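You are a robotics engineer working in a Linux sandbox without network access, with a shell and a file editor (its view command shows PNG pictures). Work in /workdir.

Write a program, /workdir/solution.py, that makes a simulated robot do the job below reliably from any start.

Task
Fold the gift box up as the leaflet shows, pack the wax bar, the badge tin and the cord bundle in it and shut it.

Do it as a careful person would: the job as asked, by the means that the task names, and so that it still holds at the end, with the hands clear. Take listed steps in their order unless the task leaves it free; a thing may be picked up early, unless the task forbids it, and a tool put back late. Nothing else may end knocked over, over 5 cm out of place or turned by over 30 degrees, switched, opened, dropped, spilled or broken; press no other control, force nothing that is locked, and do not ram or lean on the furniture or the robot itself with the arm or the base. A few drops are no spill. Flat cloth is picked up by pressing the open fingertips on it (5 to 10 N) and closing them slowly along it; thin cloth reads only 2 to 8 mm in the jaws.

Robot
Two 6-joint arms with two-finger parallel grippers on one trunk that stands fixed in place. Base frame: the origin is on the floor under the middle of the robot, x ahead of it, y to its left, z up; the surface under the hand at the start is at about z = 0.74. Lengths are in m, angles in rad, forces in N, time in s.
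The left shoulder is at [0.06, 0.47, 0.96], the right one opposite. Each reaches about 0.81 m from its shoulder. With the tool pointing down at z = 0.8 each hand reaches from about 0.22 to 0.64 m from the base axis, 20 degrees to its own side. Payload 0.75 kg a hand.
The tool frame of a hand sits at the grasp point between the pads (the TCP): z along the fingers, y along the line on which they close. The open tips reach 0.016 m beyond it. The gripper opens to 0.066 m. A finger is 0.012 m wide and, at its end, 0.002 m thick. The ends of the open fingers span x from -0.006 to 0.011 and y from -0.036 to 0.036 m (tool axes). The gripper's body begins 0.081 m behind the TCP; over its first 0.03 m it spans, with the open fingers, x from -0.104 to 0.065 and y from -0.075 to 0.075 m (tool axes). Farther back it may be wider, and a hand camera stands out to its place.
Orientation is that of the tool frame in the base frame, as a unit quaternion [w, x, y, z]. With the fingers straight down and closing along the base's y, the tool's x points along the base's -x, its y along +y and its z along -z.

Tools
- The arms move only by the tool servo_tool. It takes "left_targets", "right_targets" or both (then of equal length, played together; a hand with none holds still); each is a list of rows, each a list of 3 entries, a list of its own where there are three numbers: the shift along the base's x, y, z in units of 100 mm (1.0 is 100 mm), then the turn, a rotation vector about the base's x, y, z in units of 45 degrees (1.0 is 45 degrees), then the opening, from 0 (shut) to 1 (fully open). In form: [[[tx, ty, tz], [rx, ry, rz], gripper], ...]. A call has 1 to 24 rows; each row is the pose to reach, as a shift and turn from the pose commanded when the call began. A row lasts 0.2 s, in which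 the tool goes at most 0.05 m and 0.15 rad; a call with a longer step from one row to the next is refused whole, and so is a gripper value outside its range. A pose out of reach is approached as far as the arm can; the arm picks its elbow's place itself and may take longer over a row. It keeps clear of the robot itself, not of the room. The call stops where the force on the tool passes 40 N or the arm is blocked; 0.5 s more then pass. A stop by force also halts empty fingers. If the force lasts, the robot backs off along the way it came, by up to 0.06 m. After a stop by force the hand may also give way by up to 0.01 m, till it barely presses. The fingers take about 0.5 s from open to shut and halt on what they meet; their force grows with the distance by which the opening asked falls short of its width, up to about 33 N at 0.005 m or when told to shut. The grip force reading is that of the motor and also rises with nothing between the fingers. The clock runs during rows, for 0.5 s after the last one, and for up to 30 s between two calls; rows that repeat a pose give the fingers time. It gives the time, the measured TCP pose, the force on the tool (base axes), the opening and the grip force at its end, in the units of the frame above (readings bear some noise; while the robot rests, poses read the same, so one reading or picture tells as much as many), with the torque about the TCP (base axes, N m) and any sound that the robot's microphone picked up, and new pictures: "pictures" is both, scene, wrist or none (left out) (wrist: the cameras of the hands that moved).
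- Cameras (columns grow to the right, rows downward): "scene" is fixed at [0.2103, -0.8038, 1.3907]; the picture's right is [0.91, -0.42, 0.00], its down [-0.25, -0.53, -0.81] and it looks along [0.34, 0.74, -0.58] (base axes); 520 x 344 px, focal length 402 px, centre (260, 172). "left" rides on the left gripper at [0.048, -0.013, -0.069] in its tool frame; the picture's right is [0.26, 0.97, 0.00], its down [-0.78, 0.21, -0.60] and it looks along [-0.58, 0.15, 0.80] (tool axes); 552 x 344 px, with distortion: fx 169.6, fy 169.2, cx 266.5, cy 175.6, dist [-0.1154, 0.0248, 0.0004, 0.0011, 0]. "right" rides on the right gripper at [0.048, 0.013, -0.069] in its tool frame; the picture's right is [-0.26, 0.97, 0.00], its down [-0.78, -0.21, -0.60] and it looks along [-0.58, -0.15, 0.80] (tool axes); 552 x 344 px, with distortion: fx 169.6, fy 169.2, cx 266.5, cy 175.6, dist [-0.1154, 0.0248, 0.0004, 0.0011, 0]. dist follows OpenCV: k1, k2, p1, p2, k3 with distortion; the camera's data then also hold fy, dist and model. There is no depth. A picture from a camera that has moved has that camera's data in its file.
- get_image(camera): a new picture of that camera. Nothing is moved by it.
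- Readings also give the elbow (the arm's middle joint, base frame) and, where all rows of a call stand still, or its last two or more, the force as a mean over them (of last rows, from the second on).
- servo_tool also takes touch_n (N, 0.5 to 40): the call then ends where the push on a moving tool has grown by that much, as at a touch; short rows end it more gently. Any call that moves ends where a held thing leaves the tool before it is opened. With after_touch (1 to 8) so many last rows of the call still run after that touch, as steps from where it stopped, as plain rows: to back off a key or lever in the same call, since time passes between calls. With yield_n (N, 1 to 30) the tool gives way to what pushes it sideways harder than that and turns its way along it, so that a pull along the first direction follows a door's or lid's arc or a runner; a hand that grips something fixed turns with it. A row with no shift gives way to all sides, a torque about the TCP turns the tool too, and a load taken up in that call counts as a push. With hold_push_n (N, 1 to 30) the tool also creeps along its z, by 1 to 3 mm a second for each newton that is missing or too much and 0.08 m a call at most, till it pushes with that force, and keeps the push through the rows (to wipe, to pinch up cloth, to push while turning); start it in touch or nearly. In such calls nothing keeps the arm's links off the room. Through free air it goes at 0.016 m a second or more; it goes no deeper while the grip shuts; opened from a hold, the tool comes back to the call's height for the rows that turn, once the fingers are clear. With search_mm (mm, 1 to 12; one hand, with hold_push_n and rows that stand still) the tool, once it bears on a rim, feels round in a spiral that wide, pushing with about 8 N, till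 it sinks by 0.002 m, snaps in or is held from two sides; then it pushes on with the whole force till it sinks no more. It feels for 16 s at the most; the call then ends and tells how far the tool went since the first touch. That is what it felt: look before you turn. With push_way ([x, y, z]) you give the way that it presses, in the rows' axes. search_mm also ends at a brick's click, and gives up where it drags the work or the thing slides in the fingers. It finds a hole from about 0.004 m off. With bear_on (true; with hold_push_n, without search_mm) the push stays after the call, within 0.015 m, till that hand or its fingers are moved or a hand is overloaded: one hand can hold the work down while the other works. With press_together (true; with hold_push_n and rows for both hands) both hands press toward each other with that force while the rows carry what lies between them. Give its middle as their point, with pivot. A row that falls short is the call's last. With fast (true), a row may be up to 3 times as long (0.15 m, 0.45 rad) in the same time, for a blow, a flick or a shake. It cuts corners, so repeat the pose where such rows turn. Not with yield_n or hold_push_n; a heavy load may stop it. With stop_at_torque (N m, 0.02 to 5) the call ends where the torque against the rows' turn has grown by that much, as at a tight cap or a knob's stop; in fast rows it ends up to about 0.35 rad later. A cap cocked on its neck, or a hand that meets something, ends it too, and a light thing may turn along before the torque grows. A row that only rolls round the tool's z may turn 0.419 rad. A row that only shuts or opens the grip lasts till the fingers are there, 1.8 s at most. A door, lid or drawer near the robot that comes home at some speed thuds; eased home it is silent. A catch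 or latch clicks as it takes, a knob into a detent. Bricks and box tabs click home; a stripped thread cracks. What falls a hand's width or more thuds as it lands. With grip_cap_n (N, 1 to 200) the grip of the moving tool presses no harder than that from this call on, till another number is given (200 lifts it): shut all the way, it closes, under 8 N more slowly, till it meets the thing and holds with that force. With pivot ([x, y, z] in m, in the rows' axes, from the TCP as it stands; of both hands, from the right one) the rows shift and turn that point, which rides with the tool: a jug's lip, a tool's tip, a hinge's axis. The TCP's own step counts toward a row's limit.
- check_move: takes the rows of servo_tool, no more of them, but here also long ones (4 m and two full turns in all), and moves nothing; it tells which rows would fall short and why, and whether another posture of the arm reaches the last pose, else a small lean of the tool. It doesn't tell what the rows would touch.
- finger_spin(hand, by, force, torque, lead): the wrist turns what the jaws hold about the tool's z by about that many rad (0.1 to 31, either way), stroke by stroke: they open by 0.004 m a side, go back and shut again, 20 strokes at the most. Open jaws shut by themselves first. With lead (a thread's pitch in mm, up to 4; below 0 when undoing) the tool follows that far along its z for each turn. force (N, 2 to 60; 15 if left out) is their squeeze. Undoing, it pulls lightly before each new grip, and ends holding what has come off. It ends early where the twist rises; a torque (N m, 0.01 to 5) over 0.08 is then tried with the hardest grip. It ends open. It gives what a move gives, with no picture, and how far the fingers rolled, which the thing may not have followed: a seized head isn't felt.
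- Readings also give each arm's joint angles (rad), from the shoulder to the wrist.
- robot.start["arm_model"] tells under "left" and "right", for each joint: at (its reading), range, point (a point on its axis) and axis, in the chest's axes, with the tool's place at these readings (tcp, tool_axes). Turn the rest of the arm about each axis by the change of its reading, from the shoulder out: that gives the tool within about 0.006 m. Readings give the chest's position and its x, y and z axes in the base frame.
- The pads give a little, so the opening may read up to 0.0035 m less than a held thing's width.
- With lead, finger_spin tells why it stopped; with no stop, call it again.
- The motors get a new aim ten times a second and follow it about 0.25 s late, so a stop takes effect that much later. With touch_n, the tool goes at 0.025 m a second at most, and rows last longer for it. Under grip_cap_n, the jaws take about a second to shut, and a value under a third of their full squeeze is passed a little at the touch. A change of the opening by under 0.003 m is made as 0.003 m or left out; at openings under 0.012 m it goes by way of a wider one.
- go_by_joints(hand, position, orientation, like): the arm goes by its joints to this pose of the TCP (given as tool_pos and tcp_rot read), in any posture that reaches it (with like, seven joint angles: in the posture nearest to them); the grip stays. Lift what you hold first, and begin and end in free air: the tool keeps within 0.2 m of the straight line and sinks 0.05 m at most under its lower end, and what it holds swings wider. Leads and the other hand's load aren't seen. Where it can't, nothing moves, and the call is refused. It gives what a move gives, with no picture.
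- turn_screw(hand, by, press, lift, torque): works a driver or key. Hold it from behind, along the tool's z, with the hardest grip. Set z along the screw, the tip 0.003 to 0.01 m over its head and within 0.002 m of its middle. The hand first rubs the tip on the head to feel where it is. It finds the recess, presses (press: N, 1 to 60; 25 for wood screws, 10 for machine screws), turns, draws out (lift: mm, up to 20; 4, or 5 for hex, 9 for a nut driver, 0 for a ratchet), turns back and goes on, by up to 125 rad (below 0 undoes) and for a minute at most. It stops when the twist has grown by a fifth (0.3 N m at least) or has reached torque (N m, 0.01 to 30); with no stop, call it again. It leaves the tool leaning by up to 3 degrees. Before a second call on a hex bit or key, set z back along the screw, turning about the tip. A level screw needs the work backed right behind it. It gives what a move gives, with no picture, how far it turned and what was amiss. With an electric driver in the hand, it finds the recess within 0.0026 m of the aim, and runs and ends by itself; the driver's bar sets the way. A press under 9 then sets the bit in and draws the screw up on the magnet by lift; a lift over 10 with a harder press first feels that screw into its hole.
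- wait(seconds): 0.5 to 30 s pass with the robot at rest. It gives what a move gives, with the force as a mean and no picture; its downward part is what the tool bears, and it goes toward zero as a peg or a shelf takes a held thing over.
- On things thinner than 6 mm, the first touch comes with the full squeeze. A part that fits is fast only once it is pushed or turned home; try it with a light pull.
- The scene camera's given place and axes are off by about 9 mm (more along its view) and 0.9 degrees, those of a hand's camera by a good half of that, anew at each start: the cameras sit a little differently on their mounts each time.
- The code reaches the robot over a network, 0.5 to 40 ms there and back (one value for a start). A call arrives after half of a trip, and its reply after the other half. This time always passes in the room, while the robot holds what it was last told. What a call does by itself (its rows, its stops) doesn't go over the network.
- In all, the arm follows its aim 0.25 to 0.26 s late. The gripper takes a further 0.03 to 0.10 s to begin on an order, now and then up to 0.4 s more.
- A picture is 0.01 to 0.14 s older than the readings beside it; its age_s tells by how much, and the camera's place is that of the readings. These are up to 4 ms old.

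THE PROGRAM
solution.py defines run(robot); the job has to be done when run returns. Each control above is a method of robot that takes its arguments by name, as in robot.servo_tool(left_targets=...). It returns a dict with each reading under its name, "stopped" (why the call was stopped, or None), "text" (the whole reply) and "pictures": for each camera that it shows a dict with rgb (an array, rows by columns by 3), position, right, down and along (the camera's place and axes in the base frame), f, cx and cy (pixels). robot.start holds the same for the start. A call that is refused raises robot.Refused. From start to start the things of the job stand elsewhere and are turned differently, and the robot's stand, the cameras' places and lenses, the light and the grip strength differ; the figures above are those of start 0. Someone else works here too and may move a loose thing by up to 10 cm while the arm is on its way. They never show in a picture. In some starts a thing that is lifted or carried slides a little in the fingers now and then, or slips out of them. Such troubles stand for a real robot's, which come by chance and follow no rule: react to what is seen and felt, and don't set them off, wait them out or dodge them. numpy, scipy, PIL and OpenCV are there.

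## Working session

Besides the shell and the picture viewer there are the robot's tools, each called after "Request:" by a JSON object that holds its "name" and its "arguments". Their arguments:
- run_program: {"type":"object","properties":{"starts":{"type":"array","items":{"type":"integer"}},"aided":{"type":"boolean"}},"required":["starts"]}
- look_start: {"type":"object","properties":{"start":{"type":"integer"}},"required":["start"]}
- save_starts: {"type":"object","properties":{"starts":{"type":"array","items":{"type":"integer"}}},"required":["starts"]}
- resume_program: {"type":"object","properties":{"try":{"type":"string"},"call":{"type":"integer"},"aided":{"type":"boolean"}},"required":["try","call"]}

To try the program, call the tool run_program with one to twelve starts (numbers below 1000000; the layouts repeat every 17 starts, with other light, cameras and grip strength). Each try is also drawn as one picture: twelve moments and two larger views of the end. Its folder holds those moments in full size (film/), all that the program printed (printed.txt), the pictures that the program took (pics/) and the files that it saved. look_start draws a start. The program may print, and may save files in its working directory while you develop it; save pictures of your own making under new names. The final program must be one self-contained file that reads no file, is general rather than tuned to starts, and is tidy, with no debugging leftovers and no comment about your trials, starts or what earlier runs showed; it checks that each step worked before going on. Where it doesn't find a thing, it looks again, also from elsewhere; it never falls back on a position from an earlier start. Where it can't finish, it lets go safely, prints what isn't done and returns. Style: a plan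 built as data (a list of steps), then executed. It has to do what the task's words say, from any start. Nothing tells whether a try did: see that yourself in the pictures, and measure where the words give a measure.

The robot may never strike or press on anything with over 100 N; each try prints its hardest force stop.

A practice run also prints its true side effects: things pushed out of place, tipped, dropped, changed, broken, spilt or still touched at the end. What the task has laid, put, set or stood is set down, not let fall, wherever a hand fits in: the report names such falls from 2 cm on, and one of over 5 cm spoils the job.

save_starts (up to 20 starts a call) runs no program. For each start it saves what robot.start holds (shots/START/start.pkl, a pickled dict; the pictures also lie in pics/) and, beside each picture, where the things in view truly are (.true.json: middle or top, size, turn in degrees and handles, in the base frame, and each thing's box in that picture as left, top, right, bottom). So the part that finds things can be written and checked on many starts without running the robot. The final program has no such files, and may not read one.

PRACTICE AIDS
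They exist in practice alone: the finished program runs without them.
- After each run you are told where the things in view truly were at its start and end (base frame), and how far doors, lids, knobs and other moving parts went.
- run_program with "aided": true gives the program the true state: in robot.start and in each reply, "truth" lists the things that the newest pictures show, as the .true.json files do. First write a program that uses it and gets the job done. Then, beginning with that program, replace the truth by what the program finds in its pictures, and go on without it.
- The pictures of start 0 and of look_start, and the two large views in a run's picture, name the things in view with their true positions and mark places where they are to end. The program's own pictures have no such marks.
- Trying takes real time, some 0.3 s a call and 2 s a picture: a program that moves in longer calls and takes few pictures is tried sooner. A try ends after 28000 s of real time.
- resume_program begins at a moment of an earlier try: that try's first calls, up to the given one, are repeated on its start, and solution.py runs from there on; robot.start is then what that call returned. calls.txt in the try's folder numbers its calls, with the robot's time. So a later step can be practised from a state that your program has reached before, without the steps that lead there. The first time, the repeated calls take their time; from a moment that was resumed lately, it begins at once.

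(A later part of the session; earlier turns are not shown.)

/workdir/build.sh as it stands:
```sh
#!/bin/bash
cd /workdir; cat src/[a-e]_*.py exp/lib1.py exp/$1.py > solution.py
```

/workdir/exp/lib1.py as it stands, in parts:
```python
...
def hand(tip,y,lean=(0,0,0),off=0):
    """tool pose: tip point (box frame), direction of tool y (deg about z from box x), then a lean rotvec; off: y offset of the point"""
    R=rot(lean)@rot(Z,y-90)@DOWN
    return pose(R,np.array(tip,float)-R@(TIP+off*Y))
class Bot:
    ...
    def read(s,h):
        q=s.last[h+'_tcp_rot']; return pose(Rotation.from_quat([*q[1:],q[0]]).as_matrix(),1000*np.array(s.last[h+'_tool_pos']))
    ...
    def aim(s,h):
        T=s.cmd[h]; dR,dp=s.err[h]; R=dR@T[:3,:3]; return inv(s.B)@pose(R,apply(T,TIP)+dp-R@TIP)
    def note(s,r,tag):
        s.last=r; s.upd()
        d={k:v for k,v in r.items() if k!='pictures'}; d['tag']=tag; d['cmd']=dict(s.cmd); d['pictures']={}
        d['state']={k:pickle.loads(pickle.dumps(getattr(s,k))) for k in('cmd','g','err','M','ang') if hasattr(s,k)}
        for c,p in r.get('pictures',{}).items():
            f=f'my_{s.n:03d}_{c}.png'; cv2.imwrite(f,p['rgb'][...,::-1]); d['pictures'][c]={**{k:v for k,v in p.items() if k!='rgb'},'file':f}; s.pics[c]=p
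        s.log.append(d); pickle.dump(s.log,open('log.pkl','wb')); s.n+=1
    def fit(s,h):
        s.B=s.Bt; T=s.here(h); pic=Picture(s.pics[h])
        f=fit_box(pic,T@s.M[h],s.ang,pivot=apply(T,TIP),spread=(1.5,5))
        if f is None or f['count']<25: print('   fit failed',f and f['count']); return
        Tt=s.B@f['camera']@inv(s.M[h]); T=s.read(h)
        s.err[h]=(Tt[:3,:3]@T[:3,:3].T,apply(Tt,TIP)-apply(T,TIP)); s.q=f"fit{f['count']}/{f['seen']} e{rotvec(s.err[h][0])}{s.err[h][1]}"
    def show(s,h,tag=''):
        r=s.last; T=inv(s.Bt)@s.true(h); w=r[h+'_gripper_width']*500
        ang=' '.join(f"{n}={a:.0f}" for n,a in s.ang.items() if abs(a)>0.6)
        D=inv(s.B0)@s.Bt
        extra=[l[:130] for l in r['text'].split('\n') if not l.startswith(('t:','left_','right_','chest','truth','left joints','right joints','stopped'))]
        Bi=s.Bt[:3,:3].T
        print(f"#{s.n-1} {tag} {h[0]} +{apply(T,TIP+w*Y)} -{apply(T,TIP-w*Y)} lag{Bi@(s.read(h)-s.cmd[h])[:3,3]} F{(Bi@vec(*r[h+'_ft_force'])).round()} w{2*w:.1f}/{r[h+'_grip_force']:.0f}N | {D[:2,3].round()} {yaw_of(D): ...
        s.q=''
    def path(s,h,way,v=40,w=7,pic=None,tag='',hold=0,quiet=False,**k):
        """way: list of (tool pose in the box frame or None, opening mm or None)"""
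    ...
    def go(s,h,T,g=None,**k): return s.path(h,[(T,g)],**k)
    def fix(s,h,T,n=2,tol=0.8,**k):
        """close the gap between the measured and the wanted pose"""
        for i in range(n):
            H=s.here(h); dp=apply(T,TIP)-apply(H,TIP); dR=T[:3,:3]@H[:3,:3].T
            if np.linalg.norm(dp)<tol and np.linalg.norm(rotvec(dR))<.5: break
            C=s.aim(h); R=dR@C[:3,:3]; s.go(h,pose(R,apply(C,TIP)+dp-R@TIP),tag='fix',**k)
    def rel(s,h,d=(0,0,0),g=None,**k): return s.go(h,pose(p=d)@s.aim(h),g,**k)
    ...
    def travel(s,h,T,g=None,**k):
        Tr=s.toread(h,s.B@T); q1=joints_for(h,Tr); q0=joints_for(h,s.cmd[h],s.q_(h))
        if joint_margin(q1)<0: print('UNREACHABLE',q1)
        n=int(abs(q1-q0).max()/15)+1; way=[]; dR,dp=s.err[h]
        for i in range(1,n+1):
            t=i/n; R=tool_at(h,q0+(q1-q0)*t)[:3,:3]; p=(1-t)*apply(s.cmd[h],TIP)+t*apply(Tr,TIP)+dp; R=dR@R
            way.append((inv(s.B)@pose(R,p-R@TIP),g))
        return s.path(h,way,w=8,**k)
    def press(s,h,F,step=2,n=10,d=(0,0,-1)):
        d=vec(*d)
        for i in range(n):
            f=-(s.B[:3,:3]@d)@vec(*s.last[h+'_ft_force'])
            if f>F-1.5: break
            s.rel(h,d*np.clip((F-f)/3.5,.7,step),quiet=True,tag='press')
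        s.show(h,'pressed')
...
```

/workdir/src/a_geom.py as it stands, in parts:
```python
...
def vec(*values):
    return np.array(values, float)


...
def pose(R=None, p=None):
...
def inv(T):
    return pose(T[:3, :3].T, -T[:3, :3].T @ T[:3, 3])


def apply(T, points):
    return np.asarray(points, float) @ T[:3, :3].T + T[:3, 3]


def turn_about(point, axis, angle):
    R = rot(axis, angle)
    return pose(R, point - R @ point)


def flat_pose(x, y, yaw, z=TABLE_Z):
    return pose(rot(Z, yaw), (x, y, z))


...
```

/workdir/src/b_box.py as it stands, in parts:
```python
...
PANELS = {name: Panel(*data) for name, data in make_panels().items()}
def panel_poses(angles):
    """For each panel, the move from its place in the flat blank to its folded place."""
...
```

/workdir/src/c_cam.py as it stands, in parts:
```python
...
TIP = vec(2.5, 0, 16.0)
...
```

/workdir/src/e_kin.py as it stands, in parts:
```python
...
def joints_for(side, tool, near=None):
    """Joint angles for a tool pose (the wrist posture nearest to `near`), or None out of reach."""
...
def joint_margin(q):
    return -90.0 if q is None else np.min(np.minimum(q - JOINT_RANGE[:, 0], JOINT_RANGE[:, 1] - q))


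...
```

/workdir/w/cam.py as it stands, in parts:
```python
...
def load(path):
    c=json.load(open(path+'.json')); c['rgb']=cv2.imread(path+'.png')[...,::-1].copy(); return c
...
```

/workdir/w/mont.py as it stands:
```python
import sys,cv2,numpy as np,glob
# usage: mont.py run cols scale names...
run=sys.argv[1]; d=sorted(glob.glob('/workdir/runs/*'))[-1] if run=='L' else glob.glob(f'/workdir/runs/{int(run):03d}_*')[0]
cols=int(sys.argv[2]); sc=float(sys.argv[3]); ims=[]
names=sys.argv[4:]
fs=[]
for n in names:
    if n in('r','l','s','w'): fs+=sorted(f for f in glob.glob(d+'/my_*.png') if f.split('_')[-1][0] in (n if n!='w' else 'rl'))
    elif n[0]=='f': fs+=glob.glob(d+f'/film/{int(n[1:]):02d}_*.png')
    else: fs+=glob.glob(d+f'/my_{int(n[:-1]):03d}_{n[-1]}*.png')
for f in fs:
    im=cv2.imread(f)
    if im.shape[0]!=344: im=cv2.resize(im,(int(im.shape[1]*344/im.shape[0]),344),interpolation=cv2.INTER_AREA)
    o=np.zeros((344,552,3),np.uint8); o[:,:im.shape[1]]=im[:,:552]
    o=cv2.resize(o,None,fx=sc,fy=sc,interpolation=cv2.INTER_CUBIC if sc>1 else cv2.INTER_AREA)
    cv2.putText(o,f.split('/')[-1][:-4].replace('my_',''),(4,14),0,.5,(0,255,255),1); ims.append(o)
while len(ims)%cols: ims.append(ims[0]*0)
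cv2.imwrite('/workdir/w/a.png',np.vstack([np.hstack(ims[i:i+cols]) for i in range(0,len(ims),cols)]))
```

View /workdir/start0/pics/000_scene.png

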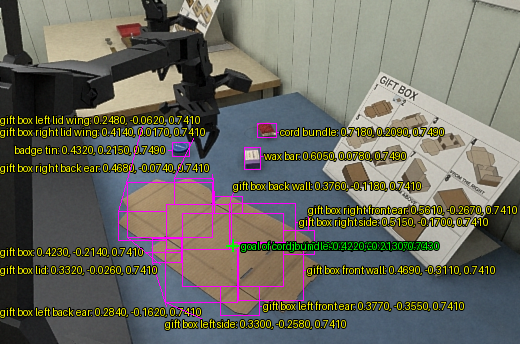

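```bash
cd /workdir; ls runs runs/007*; cat runs/007*/printed.txt | cut -c1-260 | head -40; cat runs/006*/printed.txt | cut -c1-260 | head -50; python3 -c "
import json
for t in json.load(open('shots/7/pics/'+sorted(__import__('os').listdir('shots/7/pics'))[-1])): print(t)
" | cut -c1-400
```

```text
runs:
002_start0
003_start0
004_start0
005_start0
005_start13
006_start0
007_start0

runs/007_start0:
calls.txt
film
film.png
log.pkl
my_000_left.png
my_000_right.png
my_000_scene.png
my_001_right.png
my_012_right.png
my_012_scene.png
my_016_right.png
my_016_scene.png
my_017_right.png
my_021_right.png
my_021_scene.png
my_024_right.png
my_028_right.png
my_028_scene.png
my_031_right.png
my_035_right.png
my_035_scene.png
my_038_right.png
my_042_right.png
my_042_scene.png
my_045_right.png
my_045_scene.png
pics
printed.txt
solution.py
#1 high r +[-61.9   0.7  60.2] -[-127.7    0.6   56.3] lag[0.1 2.  8.5] F[1. 1. 2.] w65.9/0N | [0. 0.] -0y 0t z-0   fit99/103 e[ 1.9 -0.5  0.4][-0.7  2.9  0.4]
#2 hover r +[-65.   -0.3  19.2] -[-130.8   -0.3   15.5] lag[-0.   0.   9.4] F[1. 0. 2.] w65.9/0N | [0. 0.] -0y 0t z-0   
#7 pressed r +[-68.   -1.1   2.7] -[-133.9   -1.3    0.1] lag[-2.7  0.5 12. ] F[-6. -1. 17.] w65.9/0N | [0. 0.] -0y 0t z-0   
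#8 close r +[-69.3  -1.6   2.7] -[-126.5   -2.6    0.2] lag[-1.1  0.8 12.1] F[-7. -1. 17.] w57.2/10N | [-1. -0.] -1y 0t z-0   
#9 rot3 r +[-69.5  -1.7   2.9] -[-126.7   -2.7    3. ] lag[-1.4  0.8 12.1] F[-7. -2. 14.] w57.2/10N | [-1. -0.] -1y 0t z-0 side-=3  
#10 rot15 r +[-69.1  -2.3   4.6] -[-124.4   -3.3   16.4] lag[-0.8  0.2 13.7] F[-7. -2. 17.] w56.5/9N | [-1. -0.] -1y 0t z-0 side-=17  
#11 rot30 r +[-71.   -3.1   6.6] -[-118.3   -3.7   31.2] lag[-1.2 -0.5 15.2] F[-7. -2. 18.] w53.3/7N | [-1. -0.] -1y 0t z-0 side-=33  
#12 rot45 r +[-77.4  -0.7   4. ] -[-112.    -0.7   37.1] lag[-3.5 -0.7 14.7] F[-9. -2. 17.] w47.9/10N | [-1. -0.] -1y 0t z-0 side-=46  fit69/71 e[ 1.8 -0.2 -0.5][-3.6  4.7 -3.7]
#13 rot55 r +[-76.3  -0.3   5.2] -[-104.6   -0.3   43.3] lag[-3.5  1.5 10.9] F[-9. -0. 10.] w47.5/9N | [-1. -0.] -1y 0t z-0 side-=56  
#14 open r +[-75.3  -1.6   4.8] -[-112.7   -1.7   57.2] lag[-5.1  1.5 17.4] F[-1. -0. 10.] w64.4/0N | [0. 1.] -1y 0t z-0 side-=26  
#15 out r +[-76.2  -1.1   4.9] -[-113.6   -1.3   57.3] lag[-5.1  1.5  5.5] F[-0. -0.  7.] w64.4/0N | [1. 0.] -1y 0t z-0 side-=26  
#16 up r +[-89.3  -3.   54.8] -[-128.6   -3.   107.8] lag[ 0.4 -0.3 -3. ] F[ 6. -0. -3.] w65.9/0N | [1. 0.] -1y 0t z0 side-=26  fit52/53 e[ 1.8  0.  -0.8][-3.4  4.8 -4.7]
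#17 above r +[-122.7   -5.4   61. ] -[-155.1   -5.7   45.4] lag[0. 0. 0.] F[ 5.  1. -1.] w36.0/0N | [1. 0.] -1y 0t z0 side-=26  right hand out of reach, approached as far as the arm can: row 12 (row 12: joint 6 at its end (1 is at the shoulder); short by 0.0 f
#18 straddle r +[-127.5   -3.5   59.9] -[-149.5   -3.8   49.1] lag[0. 0. 0.] F[ 4.  2. -1.] w24.5/0N | [1. 0.] -1y 0t z0 side-=26  right hand out of reach, approached as far as the arm can: row 1 (row 1: joint 6 at its end (1 is at the shoulder); short by 0.01
#20 pinch r +[-138.5   -3.5   54.6] -[-138.5   -3.5   54.6] lag[0.  0.1 0.1] F[ 4.  1. -1.] w0.0/6N | [1. 0.] -1y 0t z0 side-=26  
#21 fold75 r +[-76.8  -2.1  81.6] -[-76.8  -2.1  81.6] lag[-4.7  0.2 -0.6] F[-7. -1.  2.] w0.0/4N | [1. 0.] -1y 0t z0 side-=26  fit58/85 e[ 2.3 -0.8 -0.6][-2.8  3.9 -2.8]
#22 release r +[-53.4  -2.2  72.7] -[-100.    -1.9   90.9] lag[-4.6  0.3 -0.4] F[-1. -0. -0.] w50.0/0N | [1. 0.] -1y 0t z0 side-=26  
#23 away r +[-33.4  -1.7 115.2] -[-79.6  -1.4 134.2] lag[-4.2  0.9 -8.8] F[-2.  0. -2.] w50.0/0N | [1. 0.] -1y 0t z0 side-=26  
#24 above r +[-100.6   -3.5   79.2] -[-128.3   -4.1   63.2] lag[0. 0. 0.] F[ 4.  1. -1.] w32.0/0N | [1. 0.] -1y 0t z0 side-=26  right hand out of reach, approached as far as the arm can: row 9 (row 9: joint 6 at its end (1 is at the shoulder); short by 0.012 f
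#25 straddle r +[-104.    -2.4   77.5] -[-125.3   -2.9   65.3] lag[0. 0. 0.] F[ 4.  1. -0.] w24.5/0N | [1. 0.] -1y 0t z0 side-=26  right hand out of reach, approached as far as the arm can: row 1 (row 1: joint 6 at its end (1 is at the shoulder); short by 0.01
#27 pinch r +[-115.3   -2.4   71.8] -[-115.3   -2.4   71.8] lag[-0.3  0.3  0.6] F[ 3.  1. -3.] w0.0/23N | [1. 0.] -1y 0t z0 side-=26  
#28 fold90 r +[-28.2   0.4  66.1] -[-28.2   0.4  66.1] lag[-2.5  1.6  0.3] F[-9. -1.  1.] w0.0/24N | [1. 0.] -1y 0t z0 side-=26  fit64/84 e[ 2.5 -0.7 -0.7][-3.7  4.1 -2.8]
#29 release r +[-7.2 -0.3 52.3] -[-49.2  -0.2  79.5] lag[-2.4  1.1 -0. ] F[0. 0. 1.] w50.0/0N | [1. 0.] -1y 0t z0 side-=26  
#30 away r +[22.4 -0.4 96.2] -[-19.6  -0.5 123.3] lag[-2.7  2.  -2.3] F[-11.  -1.   0.] w50.0/0N | [1. 0.] -1y 0t z0 side-=26  
#31 above r +[-83.2  -4.3  68.3] -[-112.1   -4.5   52.3] lag[0. 0. 0.] F[ 5.  0. -2.] w33.1/0N | [1. 0.] -1y 0t z0 side-=26  right hand out of reach, approached as far as the arm can: row 10 (row 10: joint 6 at its end (1 is at the shoulder); short by 0.0 fit9
#32 straddle r +[-86.4  -2.7  67.2] -[-108.7   -3.    54.7] lag[0. 0. 0.] F[ 4.  1. -3.] w25.6/0N | [1. 0.] -1y 0t z0 side-=26  right hand out of reach, approached as far as the arm can: row 1 (row 1: joint 6 at its end (1 is at the shoulder); short by 0.01  
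#34 pinch r +[-98.   -3.6  61. ] -[-98.   -3.6  61. ] lag[-0.3 -0.6  0.1] F[ 3.  1. -3.] w0.0/22N | [1. 0.] -1y 0t z0 side-=26  
#35 fold110 r +[-23.7  -2.2  30. ] -[-23.7  -2.2  30. ] lag[0. 0. 0.] F[-11.  -1.   3.] w0.0/22N | [1. 0.] -1y 0t z0 side-=26  right hand out of reach, approached as far as the arm can: row 14 (row 14: joint 2 at its end (1 is at the shoulder); short by 0.0 fi
#36 release r +[-7.7 -2.  12.4] -[-40.7  -2.8  49.5] lag[-0.4 -0.1  0.9] F[-5. -1.  1.] w49.7/0N | [1. 0.] -1y 0t z0 side-=26  
#37 away r +[-4.5 -1.8 17.2] -[-37.7  -2.5  54.2] lag[0. 0. 0.] F[-13.  -2.   4.] w49.7/0N | [1. 0.] -1y 0t z0 side-=26  right hand out of reach, approached as far as the arm can: row 1 (row 1: joint 2 at its end (1 is at the shoulder); short by 0.023 
#38 above r +[-88.  -3.  40.] -[-116.8   -2.9   26.7] lag[0. 0. 0.] F[ 5.  1. -2.] w31.7/0N | [1. 0.] -1y 0t z0 side-=26  right hand out of reach, approached as far as the arm can: row 12 (row 12: the arm can't take that pose from this posture; short b fit88/1
#39 straddle r +[-91.6  -2.6  39.5] -[-113.    -2.4   29.3] lag[0. 0. 0.] F[ 4.  1. -3.] w23.8/0N | [1. 0.] -1y 0t z0 side-=26  right hand out of reach, approached as far as the arm can: row 1 (row 1: joint 6 at its end (1 is at the shoulder); short by 0.006 
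#41 pinch r +[-103.6   -2.4   34.3] -[-103.6   -2.4   34.3] lag[-0.8  0.2  0.1] F[ 3.  1. -2.] w0.0/19N | [1. 0.] -1y 0t z0 side-=26  
#42 fold130 r +[-49.9   1.   28.7] -[-49.9   1.   28.7] lag[0. 0. 0.] F[-12.  -1.   2.] w0.0/20N | [1. 0.] -1y 0t z0 side-=26  right hand out of reach, approached as far as the arm can: row 18 (row 18: joint 2, 5 at its end (1 is at the shoulder); short by  fi
#43 release r +[-36.4   1.1   8.2] -[-64.    1.   49.9] lag[-0.2 -0.   0.4] F[-4. -1.  1.] w50.0/0N | [1. 0.] -1y 0t z0 side-=26  
#44 away r +[-34.    2.2  11.5] -[-61.5   1.9  53.3] lag[0. 0. 0.] F[-13.  -2.   3.] w50.0/0N | [1. 0.] -1y 0t z0 side-=26  right hand out of reach, approached as far as the arm can: row 1 (row 1: joint 2, 5 at its end (1 is at the shoulder); short by 0. 
#45  r +[-36.1   3.4  22.2] -[-63.8   3.6  63.8] lag[0. 0. 0.] F[12.  1. -4.] w50.0/0N | [1. 0.] -1y 0t z0 side-=26  right hand out of reach, approached as far as the arm can: row 1 (row 1: joint 5 at its end (1 is at the shoulder); short by 0.011 fit79/80 e[ 
#46  r +[-36.1   3.3  23.8] -[-63.8   3.4  65.4] lag[ 0.  -0.2  1.6] F[ 5.  1. -3.] w50.0/0N | [1. 0.] -1y 0t z0 side-=26  
#47  r +[-36.1   3.   24.8] -[-63.8   3.2  66.4] lag[ 0.  -0.4  2.6] F[ 8.  1. -4.] w50.0/0N | [1. 0.] -1y 0t z0 side-=26  
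#48  r +[-35.9   3.   25.7] -[-63.7   3.2  67.3] lag[ 0.1 -0.4  3.5] F[ 5.  1. -2.] w50.0/0N | [1. 0.] -1y 0t z0 side-=26  
#1 high r +[-62.3   0.   60.3] -[-128.1   -0.2   56.7] lag[-0.2  1.5  8.9] F[1. 1. 2.] w65.9/0N | [0. 0.] -0y 0t z-0   fit97/102 e[ 1.9 -0.5  0.5][-0.6  2.7  0.3]
#2 hover r +[-65.4   0.2  19.3] -[-131.2   -0.1   15.5] lag[-0.4  0.4  9.5] F[1. 0. 2.] w65.9/0N | [0. 0.] -0y 0t z-0   
#8 pressed r +[-66.5  -0.7   3.1] -[-132.3   -0.5    0.2] lag[-2.6  0.7 10. ] F[-3. -0. 11.] w65.9/0N | [0. 0.] -0y 0t z-0   
#9 close r +[-69.2   1.3   3.6] -[-126.4    1.4    1.7] lag[-2.6  0.9  9.7] F[-5. -1.  9.] w57.2/4N | [-2. -0.] -1y 0t z-0   fit69/92 e[ 1.3 -0.1 -0.7][-2.6  5.5  1.6]
#10 rot1 r +[-69.2   1.3   3.7] -[-126.4    1.5    2.6] lag[-2.7  0.9  9.7] F[-6. -0.  9.] w57.2/5N | [-2. -0.] -1y 0t z-0 side-=1  
#11 rot2 r +[-69.4   1.3   3.7] -[-126.6    1.4    3.7] lag[-2.8  0.8  9.8] F[-7. -0.  9.] w57.2/4N | [-2. -0.] -1y 0t z-0 side-=2  
#12 rot3 r +[-69.3   1.2   3.9] -[-126.5    1.3    4.6] lag[-2.8  0.8  9.8] F[-8. -0. 12.] w57.2/4N | [-2. -0.] -1y 0t z-0 side-=3  
#13 rot4 r +[-69.6   1.1   4. ] -[-126.8    1.2    5.7] lag[-3.1  0.7  9.9] F[-7. -1. 11.] w57.2/4N | [-2. -0.] -1y 0t z-0 side-=4  
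#14 rot6 r +[-71.9   0.7   4.3] -[-127.2    0.8    8.1] lag[-3.1  0.8 10.2] F[-6. -1. 11.] w55.4/7N | [-1.  0.] -1y 0t z-0 side-=6  
#15 rot10 r +[-71.7   0.5   4.8] -[-126.3    0.6   12.2] lag[-2.9  0.6 10.6] F[-8. -2. 13.] w55.1/7N | [-1.  0.] -1y 0t z-0 side-=10  
#16 rot15 r +[-70.6   0.6   3.8] -[-124.4    0.7   15.8] lag[-2.8  0.5 11.1] F[-9. -2. 15.] w55.1/6N | [-1.  0.] -1y 0t z-0 side-=16  fit67/72 e[ 1.7 -0.1 -0.8][-1.9  6.1 -0.1]
#17 rot25 r +[-70.6   0.1   5.3] -[-119.2    0.4   25.5] lag[-2.2 -0.1 10.4] F[-5. -1. 10.] w52.6/0N | [-1.  0.] -1y 0t z-0 side-=6  
#18 rot35 r +[-70.    0.1   6.4] -[-113.8    0.5   34.7] lag[-1.4 -0.1 11.1] F[-5. -2. 12.] w52.2/0N | [-1.  0.] -1y 0t z-0 side-=6  
#19 rot45 r +[-70.1   0.    4.6] -[-108.7    0.4   39.7] lag[-1.1 -0.4 12. ] F[-5. -1. 12.] w52.2/0N | [-1.  0.] -1y 0t z-0 side-=6  fit74/73 e[ 2.3 -0.4 -1.1][-2.9  5.8 -3.2]
#20 open r +[-69.7   0.2   4.6] -[-116.8    0.6   48.6] lag[-2.5 -0.1 16.3] F[-2. -0.  8.] w64.4/0N | [1. 0.] -1y 0t z-0 side-=6  
#21 out r +[-70.    0.    4.4] -[-118.4    0.5   46.9] lag[ 6.2 -0.3 15.7] F[ 9.  0. 15.] w64.4/0N | [1. 0.] -1y 0t z-0 side-=6  
#22 up r +[-82.4  -1.8  66.2] -[-130.4   -2.1  111.3] lag[ 0.3 -2.3 -1.9] F[ 7.  1. -2.] w65.9/0N | [-2. -0.] -1y 0t z0 side-=6  fit56/56 e[ 2.5 -0.1 -0.8][-2.1  5.3 -2.9]
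time_s
things
```

```bash
cd /workdir; cat >> exp/lib1.py <<'E'
def lean_pose(name,angles,angle,r,lean,along=0,sign=1,off=0):
    """tips r from the crease on the flap at `angle`; tool as if along a flap at angle `lean`"""
    p=PANELS[name]; P=panel_poses({**angles,name:angle})[name]; Q=panel_poses({**angles,name:lean})[name]
    z=-p.way; y=sign*Z; R=Q[:3,:3]@np.array([np.cross(y,z),y,z]).T
    return pose(R,apply(P,p.point+p.way*r+p.axis*along+Z*off)-R@TIP)
def feas(h,B,Ts,flip=False):
    q=None; m=999; s5=999; qs=[]
    for T in Ts:
        q2=joints_for(h,B@T,q)
        if q2 is None: return -90,0,qs
        if q is None and flip: q2=joints_for(h,B@T,q2*(1,1,1,1,-1,1)-vec(0,0,0,180*np.sign(q2[3]),0,180*np.sign(q2[5])))
        q=q2; m=min(m,joint_margin(q)); s5=min(s5,abs(q[4])); qs.append(q)
    return round(m),round(s5),qs
E
cat > w/t7.py <<'E'
exec(open('/workdir/w/dev.py').read()); exec(open('/workdir/exp/lib1.py').read())
B=flat_pose(390,-269,163)
for name in ('side+','side-'):
  for sign in (1,-1):
    Ts=[lean_pose(name,{},a,25,a,sign=sign) for a in range(40,141,5)]
    m,s5,qs=feas('right',B,Ts); print(name,sign,m,s5,'camera toward',(Ts[10][:3,0]).round()); print(np.array(qs)[::4].round())
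E
python3 w/t7.py
```

```text
side+ 1 -71 30 camera toward [ 0. -1.  0.]
[[  74.   31.  133.  -77.   52. -110.]
 [  61.   21.  133.  -60.   35. -139.]
 [  47.   18.  128.  -18.   31. -191.]
 [  35.   23.  118.   11.   46. -226.]
 [  27.   34.  105.   22.   66. -240.]
 [  21.   48.   90.   28.   86. -245.]]
side+ -1 22 30 camera toward [0. 1. 0.]
[[ 74.  32. 132. -76.  52.  69.]
 [ 61.  21. 132. -59.  35.  40.]
 [ 48.  19. 127. -17.  31. -11.]
 [ 36.  24. 117.  11.  46. -45.]
 [ 27.  34. 104.  22.  66. -60.]
 [ 22.  48.  89.  29.  86. -65.]]
side- 1 -5 28 camera toward [0. 1. 0.]
[[ 12.  75.  30.  25. 118. -58.]
 [ 16.  53.  65.  16.  88. -62.]
 [ 21.  39.  88.   7.  62. -56.]
 [ 28.  30. 105. -11.  38. -36.]
 [ 37.  28. 118. -59.  28.  15.]
 [ 46.  34. 124. -97.  43.  62.]]
side- -1 -68 28 camera toward [ 0. -1.  0.]
[[ 12.  74.  33.  25. 117. 121.]
 [ 15.  52.  67.  15.  87. 118.]
 [ 20.  38.  89.   7.  61. 124.]
 [ 27.  29. 106. -11.  38. 143.]
 [ 36.  27. 119. -60.  28. 196.]
 [ 46.  34. 125. -99.  43. 243.]]
```

```bash
cd /workdir; cat > exp/e4.py <<'E'
def run(robot):
    s=Bot(robot); h='right'; name='side+'; p=PANELS[name]
    s.fit(h)
    H=lambda z,x=98: hand((x,0,z),0,(0,2.8,0))
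    s.travel(h,H(50),pic='wrist',tag='high')
    s.go(h,H(12),tag='hover',quiet=True)
    s.fix(h,H(7),2,quiet=True)
    s.press(h,18,3)
    s.go(h,None,45,tag='close',grip_cap_n=12,hold=1)
    C=s.aim(h); w=s.last['right_gripper_width']*1e3; piv=apply(C,TIP-w/2*Y)
    s.go(h,turn_about(piv,p.axis,3)@C,w=1,tag='rot3',quiet=True)
    for a in (20,40):
        s.go(h,turn_about(piv,p.axis,a)@C,tag=f'rot{a}',w=4)
    s.rel(h,(0,0,14),tag='out')
    s.rel(h,(0,0,40),66,tag='up')
    for a in (75,95,115,135):
        a0=s.ang[name]
        if a0<12: return
        s.B=s.Bt; L=max(a0,48)
        T=lean_pose(name,{},a0,28,L,sign=-1); g=30
        s.go(h,T@pose(p=(0,0,-45)),g,tag='above',pic='wrist',quiet=True)
        s.go(h,T,g,tag='straddle',quiet=True)
        s.fix(h,T,1,quiet=True); s.show(h,'straddle')
        if L>a0:
            T=lean_pose(name,{},L,28,L,sign=-1); s.go(h,T,8,tag='raise')
        s.go(h,None,0,tag='pinch',grip_cap_n=15)
        C=s.aim(h)
        s.path(h,[(turn_about(p.point,p.axis,t)@C,None) for t in np.linspace(0,a-L,8)[1:]],tag=f'fold{a}',pic='both')
        s.path(h,[(turn_about(p.point,p.axis,t)@C,None) for t in np.linspace(a-L,a-L-20,3)[1:]],tag=f'back',quiet=True)
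        s.go(h,None,40,tag='release')
        s.go(h,s.aim(h)@pose(p=(0,0,-45)),tag='away')
    s.note(robot.wait(seconds=10),'wait'); s.show(h)
E
./build.sh e4
```

```text
(no output)
```

Request:
{"name": "run_program", "arguments": {"starts": [7], "aided": true}}

```text
start 7: the program ran to its end; ended at 79 s after 49 calls; force stops 0; side effects: none; picture: runs/008_start7/film.png
truly, at the start (base frame, m): gift box middle [0.39, -0.269, 0.741], turned 163.0 degrees; wax bar middle [0.559, 0.059, 0.749], turned -61.0 degrees; gift box inside top [0.39, -0.27, 0.743], turned 163.0 degrees; badge tin middle [0.614, -0.123, 0.749], turned 26.0 degrees; cord bundle middle [0.511, -0.057, 0.749], turned -6.0 degrees; gift box right side middle [0.292, -0.24, 0.741], turned to -0.0 degrees (shut 90.0, open 0.0); gift box back wall middle [0.36, -0.371, 0.741], turned to -0.0 degrees (shut 90.0, open 0.0); gift box right back ear middle [0.262, -0.342, 0.741], turned to 0.0 degrees (shut 90.0, open 0.0); gift box front wall middle [0.421, -0.166, 0.741], turned to -0.0 degrees (shut 90.0, open 0.0); gift box right front ear middle [0.323, -0.137, 0.741], turned to -0.0 degrees (shut 90.0, open 0.0); gift box left side middle [0.488, -0.298, 0.741], turned to -0.0 degrees (shut 90.0, open 0.0); gift box wall top middle [0.429, -0.138, 0.741], turned to -0.0 degrees (shut 90.0, open 0.0); gift box left back ear middle [0.457, -0.4, 0.741], turned to 0.0 degrees (shut 90.0, open 0.0); gift box inner wall middle [0.437, -0.111, 0.741], turned to 0.0 degrees (shut 90.0, open 0.0); gift box left front ear middle [0.518, -0.195, 0.741], turned to -0.0 degrees (shut 90.0, open 0.0); gift box lid middle [0.331, -0.469, 0.741], turned to 0.0 degrees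 (shut 90.0, open 0.0)
truly, at the end (base frame, m): gift box middle [0.391, -0.268, 0.742], turned 163.0 degrees; wax bar middle [0.559, 0.059, 0.749], turned -61.0 degrees; gift box inside top [0.391, -0.27, 0.743], turned 163.0 degrees; badge tin middle [0.614, -0.123, 0.749], turned 26.0 degrees; cord bundle middle [0.511, -0.057, 0.749], turned -6.0 degrees; gift box right side middle [0.294, -0.24, 0.748], turned to 15.7 degrees (shut 90.0, open 0.0); gift box front wall middle [0.422, -0.165, 0.742], turned to 0.0 degrees (shut 90.0, open 0.0); gift box back wall middle [0.361, -0.371, 0.741], turned to -0.0 degrees (shut 90.0, open 0.0); gift box left side middle [0.489, -0.297, 0.742], turned to 0.0 degrees (shut 90.0, open 0.0); gift box right front ear middle [0.325, -0.137, 0.748], turned to 0.0 degrees (shut 90.0, open 0.0); gift box wall top middle [0.43, -0.138, 0.742], turned to 0.0 degrees (shut 90.0, open 0.0); gift box right back ear middle [0.264, -0.342, 0.748], turned to 0.0 degrees (shut 90.0, open 0.0); gift box left front ear middle [0.519, -0.194, 0.742], turned to 0.0 degrees (shut 90.0, open 0.0); gift box inner wall middle [0.438, -0.111, 0.742], turned to 0.0 degrees (shut 90.0, open 0.0); gift box left back ear middle [0.458, -0.4, 0.742], turned to 0.0 degrees (shut 90.0, open 0.0); gift box lid middle [0.331, -0.469, 0.741], turned to 0.0 degrees (shut 90.0, open 0.0)
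truly, parts that move: gift box right side turns from 90 (shut) to 0 (open) degrees: -0 at the start, -0 to 40.2 on the way, 15.7 at the end; gift box back wall turns from 90 (shut) to 0 (open) degrees: -0 at the start, -0 to -0 on the way, -0 at the end; gift box right back ear turns from 90 (shut) to 0 (open) degrees: 0 at the start, 0 to 0 on the way, 0 at the end; gift box front wall turns from 90 (shut) to 0 (open) degrees: -0 at the start, -0 to -0 on the way, 0 at the end; gift box right front ear turns from 90 (shut) to 0 (open) degrees: -0 at the start, -0 to -0 on the way, 0 at the end; gift box left side turns from 90 (shut) to 0 (open) degrees: -0 at the start, -0 to -0 on the way, 0 at the end; gift box wall top turns from 90 (shut) to 0 (open) degrees: -0 at the start, -0 to -0 on the way, 0 at the end; gift box left back ear turns from 90 (shut) to 0 (open) degrees: 0 at the start, 0 to 0 on the way, 0 at the end
. -6. -2.] w40.1/0N | [-1. -1.] 0y 0t z0 side+=16  
#30 away r +[121.4  -1.1 113.1] -[ 81.5  -0.9 117.7] lag[  1.4   4.1 -10. ] F[-0. -0. -4.] w40.1/0N | [-1. -1.] 0y 0t z0 side+=16  
#33 straddle r +[133.8  -1.6  54.2] -[109.8  -2.   70.2] lag[0. 0. 0.] F[1. 0. 1.] w28.8/0N | [-1. -1.] 0y 0t z0 side+=16  right hand out of reach, approached as far as the arm can: row 1 (row 1: the arm would meet the robot's body; short by 0.028 m and fit115/134 e[-2.8  0.1  3.2][3.7 0.2 1.5]
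#34 raise r +[129.6  -1.7  57. ] -[114.   -1.9  67.4] lag[0. 0. 0.] F[ 1. -0.  0.] w18.7/0N | [-1. -1.] 0y 0t z0 side+=16  right hand out of reach, approached as far as the arm can: row 1 (row 1: the arm would meet the robot's body; short by 0.024 m and 
#35 pinch r +[121.8  -1.7  62.1] -[121.8  -1.7  62.1] lag[ 0.1  0.  -0.1] F[0. 1. 1.] w0.0/23N | [-1. -1.] 0y 0t z0 side+=16  
#36 fold115 r +[45.9 -1.3 65.4] -[45.9 -1.3 65.4] lag[ 4.8  0.4 -1.1] F[5. 3. 1.] w0.0/23N | [-1. -1.] 0y 0t z0 side+=16  fit45/69 e[ 1.4 -0.3  3.7][0.9 0.9 1.2]
#38 release r +[84.1 -1.3 75.3] -[45.2 -1.7 65.6] lag[ 1.5  0.2 -5.7] F[-4. -4. -4.] w40.1/0N | [-1. -1.] 0y 0t z0 side+=16  
#39 away r +[ 78.1  -3.7 113.8] -[ 39.3  -4.3 103.8] lag[  5.8   0.5 -11.1] F[ 1. -0. -3.] w40.1/0N | [-1. -1.] 0y 0t z0 side+=16  
#42 straddle r +[126.1  -2.9  50.1] -[99.8 -4.2 66.4] lag[0. 0. 0.] F[-1. -1.  3.] w31.0/0N | [-1. -1.] 0y 0t z0 side+=16  right hand out of reach, approached as far as the arm can: row 1 (row 1: the arm would meet the robot's body; short by 0.025 m and fit110/125 e[-2.8 -0.   3.2][3.9 0.2 1.1]
#43 raise r +[122.   -3.   52.5] -[104.1  -3.9  63.6] lag[0. 0. 0.] F[ 0. -1.  1.] w21.1/0N | [-1. -1.] 0y 0t z0 side+=16  right hand out of reach, approached as far as the arm can: row 1 (row 1: the arm would meet the robot's body; short by 0.02 m and  
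#44 pinch r +[113.4  -3.   57.8] -[113.4  -3.   57.8] lag[ 0.3  0.4 -0.2] F[-0.  1.  2.] w0.0/7N | [-1. -1.] 0y 0t z0 side+=16  
#45 fold135 r +[27.  -4.2 40. ] -[27.  -4.2 40. ] lag[ 4.6  0.2 -4.4] F[5. 3. 3.] w0.0/6N | [-1. -1.] 0y 0t z0 side+=16  fit31/53 e[ 1.3 -1.2  4.7][3.8 1.4 4.5]
#47 release r +[58.1 -0.9 58.7] -[25.8 -2.  35.1] lag[  2.9   1.9 -10.6] F[-4. -3. -3.] w40.1/0N | [-1. -1.] 0y 0t z0 side+=16  
#48 away r +[37.5 -4.3 91.6] -[ 5.3 -5.5 67.7] lag[  8.1   1.3 -14.6] F[ 0. -0. -3.] w40.1/0N | [-1. -1.] 0y 0t z0 side+=16  
#49  r +[35.  -5.5 94.1] -[ 2.7 -6.8 70.4] lag[  5.6   0.  -12. ] F[-0. -1. -2.] w40.1/0N | [-1. -1.] 0y 0t z0 side+=16
```

```bash
cd /workdir; cut -c1-230 runs/008*/printed.txt | head -12; python3 w/mont.py L 3 0.7 f2 f4 f5 f7 f9 f11
```

```text
#1 high r +[128.2   2.   56.1] -[62.3  2.6 58.3] lag[-1.   0.8  6.6] F[-1. -1.  2.] w66.0/0N | [0. 0.] 0y 0t z-0   fit117/128 e[-0.9  0.3  4. ][ 0.9 -2.7  0.9]
#6 pressed r +[131.5   0.4   1.1] -[65.6  0.6  4.3] lag[-0.6  0.9  8.7] F[ 0.  3. 18.] w66.0/0N | [0. 0.] 0y 0t z-0   
#7 close r +[126.1  -1.1   1.2] -[72.9 -0.5  4. ] lag[ 2.9 -0.1  8.6] F[ 4.  5. 17.] w53.3/12N | [ 2. -1.] 1y 0t z-0   
#9 rot20 r +[122.8  -1.4  18.8] -[76.  -0.7  4.3] lag[ 2.8 -0.7  8.3] F[ 3.  3. 14.] w49.0/8N | [ 2. -2.] 1y 0t z-0 side+=20  
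#10 rot40 r +[114.   -1.4  33.7] -[75.7 -0.3  4.7] lag[ 2.4 -0.4  7.5] F[ 2.  1. 10.] w48.0/11N | [ 2. -2.] 1y 0t z-0 side+=40  
#11 out r +[114.6   1.   35.7] -[79.5  2.1  8.6] lag[0. 0. 0.] F[-1. -0.  1.] w44.4/0N | [ 1. -1.] 1y 0t z0 side+=16 stopped in row 1 (right hand): the held thing left the tool; 
#12 up r +[125.2   3.3  78. ] -[73.1  3.8 37.5] lag[ 0.2 -0.4 -4.4] F[-4. -4. -2.] w66.0/0N | [-1. -1.] 0y 0t z0 side+=16  
#15 straddle r +[133.3  -5.3  41.2] -[107.6  -5.6  54.3] lag[0. 0. 0.] F[-0. -1.  2.] w28.8/0N | [-1. -1.] 0y 0t z0 side+=16  right hand out of reach, approached as far as the arm can: row 1 (row 1: the arm would meet the robot's 
#16 raise r +[130.2  -5.2  42.7] -[110.8  -5.4  52.6] lag[0. 0. 0.] F[-0. -1.  2.] w21.8/0N | [-1. -1.] 0y 0t z0 side+=16  right hand out of reach, approached as far as the arm can: row 1 (row 1: the arm would meet the robot's bod
#17 pinch r +[120.6  -5.2  47.6] -[120.6  -5.2  47.6] lag[ 0.1  0.1 -0.1] F[-1.  0.  2.] w0.0/0N | [-1. -1.] 0y 0t z0 side+=16  
#18 fold75 r +[101.   -1.3  59.2] -[101.   -1.3  59.2] lag[ 3.8  3.4 -2. ] F[4. 3. 1.] w0.0/0N | [-1. -1.] 0y 0t z0 side+=16  fit55/92 e[-1.  -0.2  4.1][ 1.5  0.8 -0.9]
#20 release r +[133.3  -6.1  47.2] -[95.5 -6.2 60.8] lag[-0.2 -0.8  1.3] F[-1.  0.  3.] w40.1/0N | [-1. -1.] 0y 0t z0 side+=16  
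```

View /workdir/w/a.png

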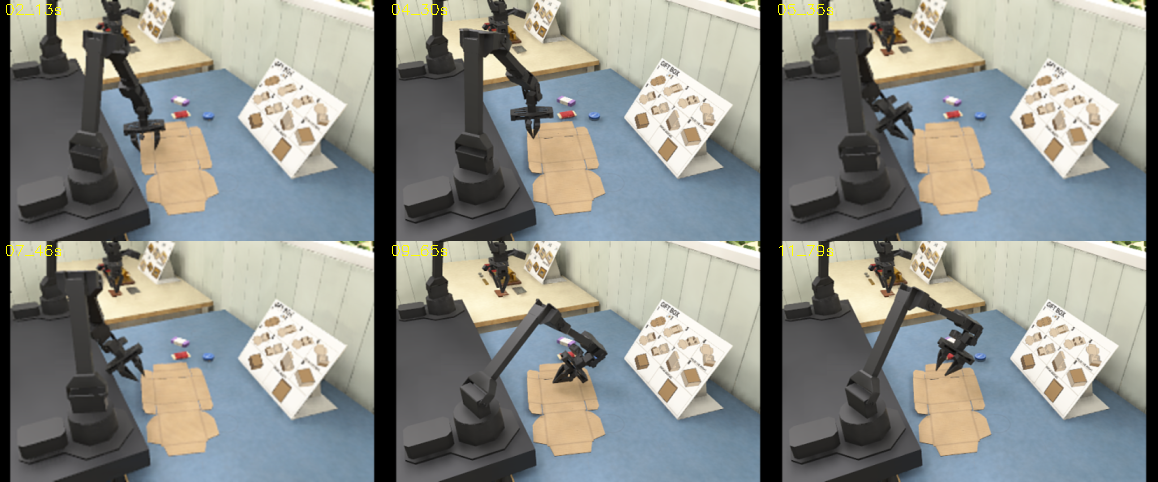

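```bash
cd /workdir; cat > exp/e5.py <<'E'
def run(robot):
    s=Bot(robot); h='right'; name='side+'; p=PANELS[name]
    s.fit(h)
    s.travel(h,hand((0,0,50),-90),pic='wrist',tag='high')
    s.go(h,hand((0,0,12),-90),tag='hover',quiet=True)
    s.press(h,12,3)
    B0=s.B; C=s.aim(h); B1=flat_pose(415,-360,163); B2=flat_pose(415,-360,275)
    s.go(h,inv(B0)@B1@C,v=15,tag='drag')
    s.go(h,inv(B0)@B2@C,w=6,tag='turn',pic='both')
    s.B=s.Bt
    s.rel(h,(0,0,40),tag='up')
    for sg in (1,-1): print(sg,feas(h,s.B,[lean_pose(name,{},a,28,a,sign=sg) for a in range(45,140,5)])[:2])
    sg=max((1,-1),key=lambda sg:feas(h,s.B,[lean_pose(name,{},a,28,a,sign=sg) for a in range(45,140,5)])[0])
    H=lambda z,x=98: hand((x,0,z),0 if sg<0 else 180,(0,2.8,0))
    s.travel(h,H(50),pic='wrist',tag='high')
    s.go(h,H(12),tag='hover',quiet=True)
    s.fix(h,H(7),2,quiet=True)
    s.press(h,18,3)
    s.go(h,None,45,tag='close',grip_cap_n=12,hold=1)
    C=s.aim(h); w=s.last['right_gripper_width']*1e3; piv=apply(C,TIP+sg*w/2*Y)
    s.go(h,turn_about(piv,p.axis,3)@C,w=1,tag='rot3',quiet=True)
    s.go(h,turn_about(piv,p.axis,48)@C,tag=f'rot',w=4)
    s.rel(h,(0,0,14),tag='out')
    s.rel(h,(0,0,40),66,tag='up')
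    for a in (75,95,115,135):
        a0=s.ang[name]
        if a0<12: return
        s.B=s.Bt; L=max(a0,48)
        T=lean_pose(name,{},a0,28,L,sign=sg); g=30
        s.go(h,T@pose(p=(0,0,-45)),g,tag='above',pic='wrist',quiet=True)
        s.go(h,T,g,tag='straddle',quiet=True)
        s.fix(h,T,1,quiet=True); s.show(h,'straddle')
        if L>a0:
            T=lean_pose(name,{},L,28,L,sign=sg); s.go(h,T,8,tag='raise')
        s.go(h,None,0,tag='pinch',grip_cap_n=15)
        C=s.aim(h)
        s.path(h,[(turn_about(p.point,p.axis,t)@C,None) for t in np.linspace(0,a-L,8)[1:]],tag=f'fold{a}',pic='both')
        s.path(h,[(turn_about(p.point,p.axis,t)@C,None) for t in np.linspace(a-L,a-L-20,3)[1:]],tag=f'back',quiet=True)
        s.go(h,None,40,tag='release',quiet=True)
        s.go(h,s.aim(h)@pose(p=(0,0,-45)),tag='away')
    s.note(robot.wait(seconds=5),'wait'); s.show(h)
E
./build.sh e5
cat > w/t7.py <<'E'
exec(open('/workdir/w/dev.py').read()); exec(open('/workdir/exp/lib1.py').read())
for y in (-90,0,90,180):
  print(y,feas('right',np.eye(4),[flat_pose(415,-360,a)@hand((0,0,3),y) for a in range(163,276,10)])[:2])
E
python3 w/t7.py
```

```text
-90 (42, 37)
0 (9, 37)
90 (-81, 37)
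180 (42, 37)
```

Request:
{"name": "run_program", "arguments": {"starts": [7], "aided": true}}

```text
start 7: the program ran to its end; ended at 46 s after 34 calls; force stops 0; side effects: none; picture: runs/009_start7/film.png
truly, at the start (base frame, m): gift box middle [0.39, -0.269, 0.741], turned 163.0 degrees; wax bar middle [0.559, 0.059, 0.749], turned -61.0 degrees; gift box inside top [0.39, -0.27, 0.743], turned 163.0 degrees; badge tin middle [0.614, -0.123, 0.749], turned 26.0 degrees; cord bundle middle [0.511, -0.057, 0.749], turned -6.0 degrees; gift box right side middle [0.292, -0.24, 0.741], turned to -0.0 degrees (shut 90.0, open 0.0); gift box back wall middle [0.36, -0.371, 0.741], turned to -0.0 degrees (shut 90.0, open 0.0); gift box right back ear middle [0.262, -0.342, 0.741], turned to 0.0 degrees (shut 90.0, open 0.0); gift box front wall middle [0.421, -0.166, 0.741], turned to -0.0 degrees (shut 90.0, open 0.0); gift box right front ear middle [0.323, -0.137, 0.741], turned to -0.0 degrees (shut 90.0, open 0.0); gift box left side middle [0.488, -0.298, 0.741], turned to -0.0 degrees (shut 90.0, open 0.0); gift box wall top middle [0.429, -0.138, 0.741], turned to -0.0 degrees (shut 90.0, open 0.0); gift box left back ear middle [0.457, -0.4, 0.741], turned to 0.0 degrees (shut 90.0, open 0.0); gift box inner wall middle [0.437, -0.111, 0.741], turned to 0.0 degrees (shut 90.0, open 0.0); gift box left front ear middle [0.518, -0.195, 0.741], turned to -0.0 degrees (shut 90.0, open 0.0); gift box lid middle [0.331, -0.469, 0.741], turned to 0.0 degrees (shut 90.0, open 0.0)
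truly, at the end (base frame, m): gift box middle [0.48, -0.342, 0.742], turned 163.0 degrees; wax bar middle [0.559, 0.059, 0.749], turned -61.0 degrees; gift box inside top [0.479, -0.343, 0.743], turned 163.0 degrees; badge tin middle [0.614, -0.123, 0.749], turned 26.0 degrees; cord bundle middle [0.511, -0.057, 0.749], turned -6.0 degrees; gift box right side middle [0.382, -0.311, 0.746], turned to 10.6 degrees (shut 90.0, open 0.0); gift box right back ear middle [0.351, -0.413, 0.746], turned to 0.4 degrees (shut 90.0, open 0.0); gift box right front ear middle [0.415, -0.209, 0.746], turned to 0.1 degrees (shut 90.0, open 0.0); gift box back wall middle [0.448, -0.444, 0.742], turned to -0.0 degrees (shut 90.0, open 0.0); gift box front wall middle [0.512, -0.239, 0.742], turned to 0.0 degrees (shut 90.0, open 0.0); gift box wall top middle [0.52, -0.212, 0.742], turned to -0.0 degrees (shut 90.0, open 0.0); gift box inner wall middle [0.529, -0.184, 0.742], turned to -0.0 degrees (shut 90.0, open 0.0); gift box right lid wing middle [0.329, -0.517, 0.742], turned to 0.5 degrees (shut 90.0, open 0.0); gift box left side middle [0.577, -0.372, 0.742], turned to 0.1 degrees (shut 90.0, open 0.0); gift box lid middle [0.417, -0.541, 0.741], turned to 0.0 degrees (shut 90.0, open 0.0); gift box left back ear middle [0.545, -0.474, 0.742], turned to 0.0 degrees (shut 90.0, open 0.0)
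truly, parts that move: gift box right side turns from 90 (shut) to 0 (open) degrees: -0 at the start, -0 to 12.3 on the way, 10.6 at the end; gift box back wall turns from 90 (shut) to 0 (open) degrees: -0 at the start, -0 to 1.9 on the way, -0 at the end; gift box right back ear turns from 90 (shut) to 0 (open) degrees: 0 at the start, 0 to 0.4 on the way, 0.4 at the end; gift box front wall turns from 90 (shut) to 0 (open) degrees: -0 at the start, -0 to 0.1 on the way, 0 at the end; gift box right front ear turns from 90 (shut) to 0 (open) degrees: -0 at the start, -0 to 0.1 on the way, 0.1 at the end; gift box left side turns from 90 (shut) to 0 (open) degrees: -0 at the start, -0 to 0.1 on the way, 0.1 at the end; gift box wall top turns from 90 (shut) to 0 (open) degrees: -0 at the start, -0 to -0 on the way, -0 at the end; gift box left back ear turns from 90 (shut) to 0 (open) degrees: 0 at the start, 0 to 0 on the way, 0 at the end
#1 high r +[  1.5 -33.1  53.9] -[ 0.2 32.9 53.8] lag[ 1.9 -0.9  4.6] F[ 0. -1.  2.] w66.0/0N | [0. 0.] 0y 0t z-0   fit84/103 e[-1.1  0.3  3.9][ 0.1 -1.6 -0.4]
#9 pressed r +[  0.5 -32.6   3. ] -[ 0.4 33.4  2.9] lag[0.6 0.4 7.5] F[ 1.  2. 11.] w66.0/0N | [0. 0.] 0y 0t z-0   
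#10 drag r +[  1.3 -28.4   3.6] -[-1.6 37.   2.9] lag[  5.3 -10.7   7.8] F[ 1. -6.  9.] w65.5/0N | [-46.  64.] -2y 0t z-0   
#11 turn r +[64.4 55.   4.5] -[ 2.5 33.7  3.6] lag[-2.9  7.   7.8] F[ 3.  5. 14.] w65.5/0N | [-85.  42.] 2y 0t z-0   fit98/111 e[-0.3  0.5  4.7][-0.4 -2.5  0.4]
#12 up r +[73.1 55.7 31. ] -[11.3 32.7 27.8] lag[ 6.7  5.8 -6.9] F[-0.  1. -3.] w66.0/0N | [-84.  41.] 2y 0t z0   
1 (-74, 23)
-1 (19, 24)
#13 high r +[131.4   1.3  46.7] -[65.4  1.2 48.2] lag[ 1.4  3.  -2.1] F[-3. -3. -4.] w66.0/0N | [-84.  41.] 2y 0t z0   fit114/122 e[-0.9  0.2  4.4][ 0.4 -0.3 -0.1]
#20 pressed r +[130.   -1.   -0.1] -[64.1 -1.4  3.7] lag[0.1 2.6 9.3] F[ 3.  5. 17.] w66.0/0N | [-84.  41.] 2y 0t z0   
#21 close r +[127.1  -0.9  -0. ] -[69.1 -1.3  3.1] lag[1.4 1.7 9. ] F[ 6.  6. 17.] w58.1/11N | [-83.  40.] 2y 0t z-0   
#23 rot r +[111.   -2.3  36.4] -[78.  -2.1  3.4] lag[2.7 0.8 4.9] F[5. 3. 7.] w46.6/0N | [-87.  40.] 2y 0t z-0 side+=12  
#24 out r +[111.4  -1.4  38.8] -[81.1 -0.9  7.1] lag[ 5.2  2.  -6.3] F[-2. -2. -4.] w43.9/0N | [-86.  41.] 2y 0t z0 side+=12  
#25 up r +[119.6  -2.6  85.7] -[73.9 -2.3 38.3] lag[ 3.6  1.1 -7.2] F[-4. -2. -4.] w65.8/0N | [-88.  41.] 2y 0t z0 side+=12  
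#28 straddle r +[126.2   3.5   2.9] -[105.4   2.7  22.1] lag[ 3.3  4.1 10.5] F[12.  9. 26.] w28.3/0N | [-100.   43.] 0y 6t z8 side+=6 back=2  fit105/135 e[-3.1  0.1  3.6][ 4.2 -0.6  1.7]
#29 raise r +[121.6   2.6  18.5] -[114.    2.2  25.1] lag[ 2.8  1.7 -0.3] F[-0. -4. -5.] w10.1/0N | [-107.   43.] 0y 0t z0 side+=11  
#30 pinch r +[118.3   3.6  21.7] -[118.3   3.6  21.7] lag[ 3.3  2.7 -0.4] F[-0. -1. -3.] w0.0/16N | [-107.   43.] 0y 0t z0 side+=11  
#31 fold75 r +[112.4   5.3  23.8] -[112.4   5.3  23.8] lag[ 7.1  4.7 -3.2] F[ 2.  1. -3.] w0.0/16N | [-107.   43.] 0y 0t z0 side+=11  fit51/68 e[-2.   0.2  4.5][ 2.6 -0.1  0.2]
#34 away r +[135.5   2.2  48.7] -[102.3   2.   71.1] lag[ 0.4  2.1 -1.3] F[-2. -3. -4.] w40.1/0N | [-107.   43.] 0y 0t z0 side+=11
```

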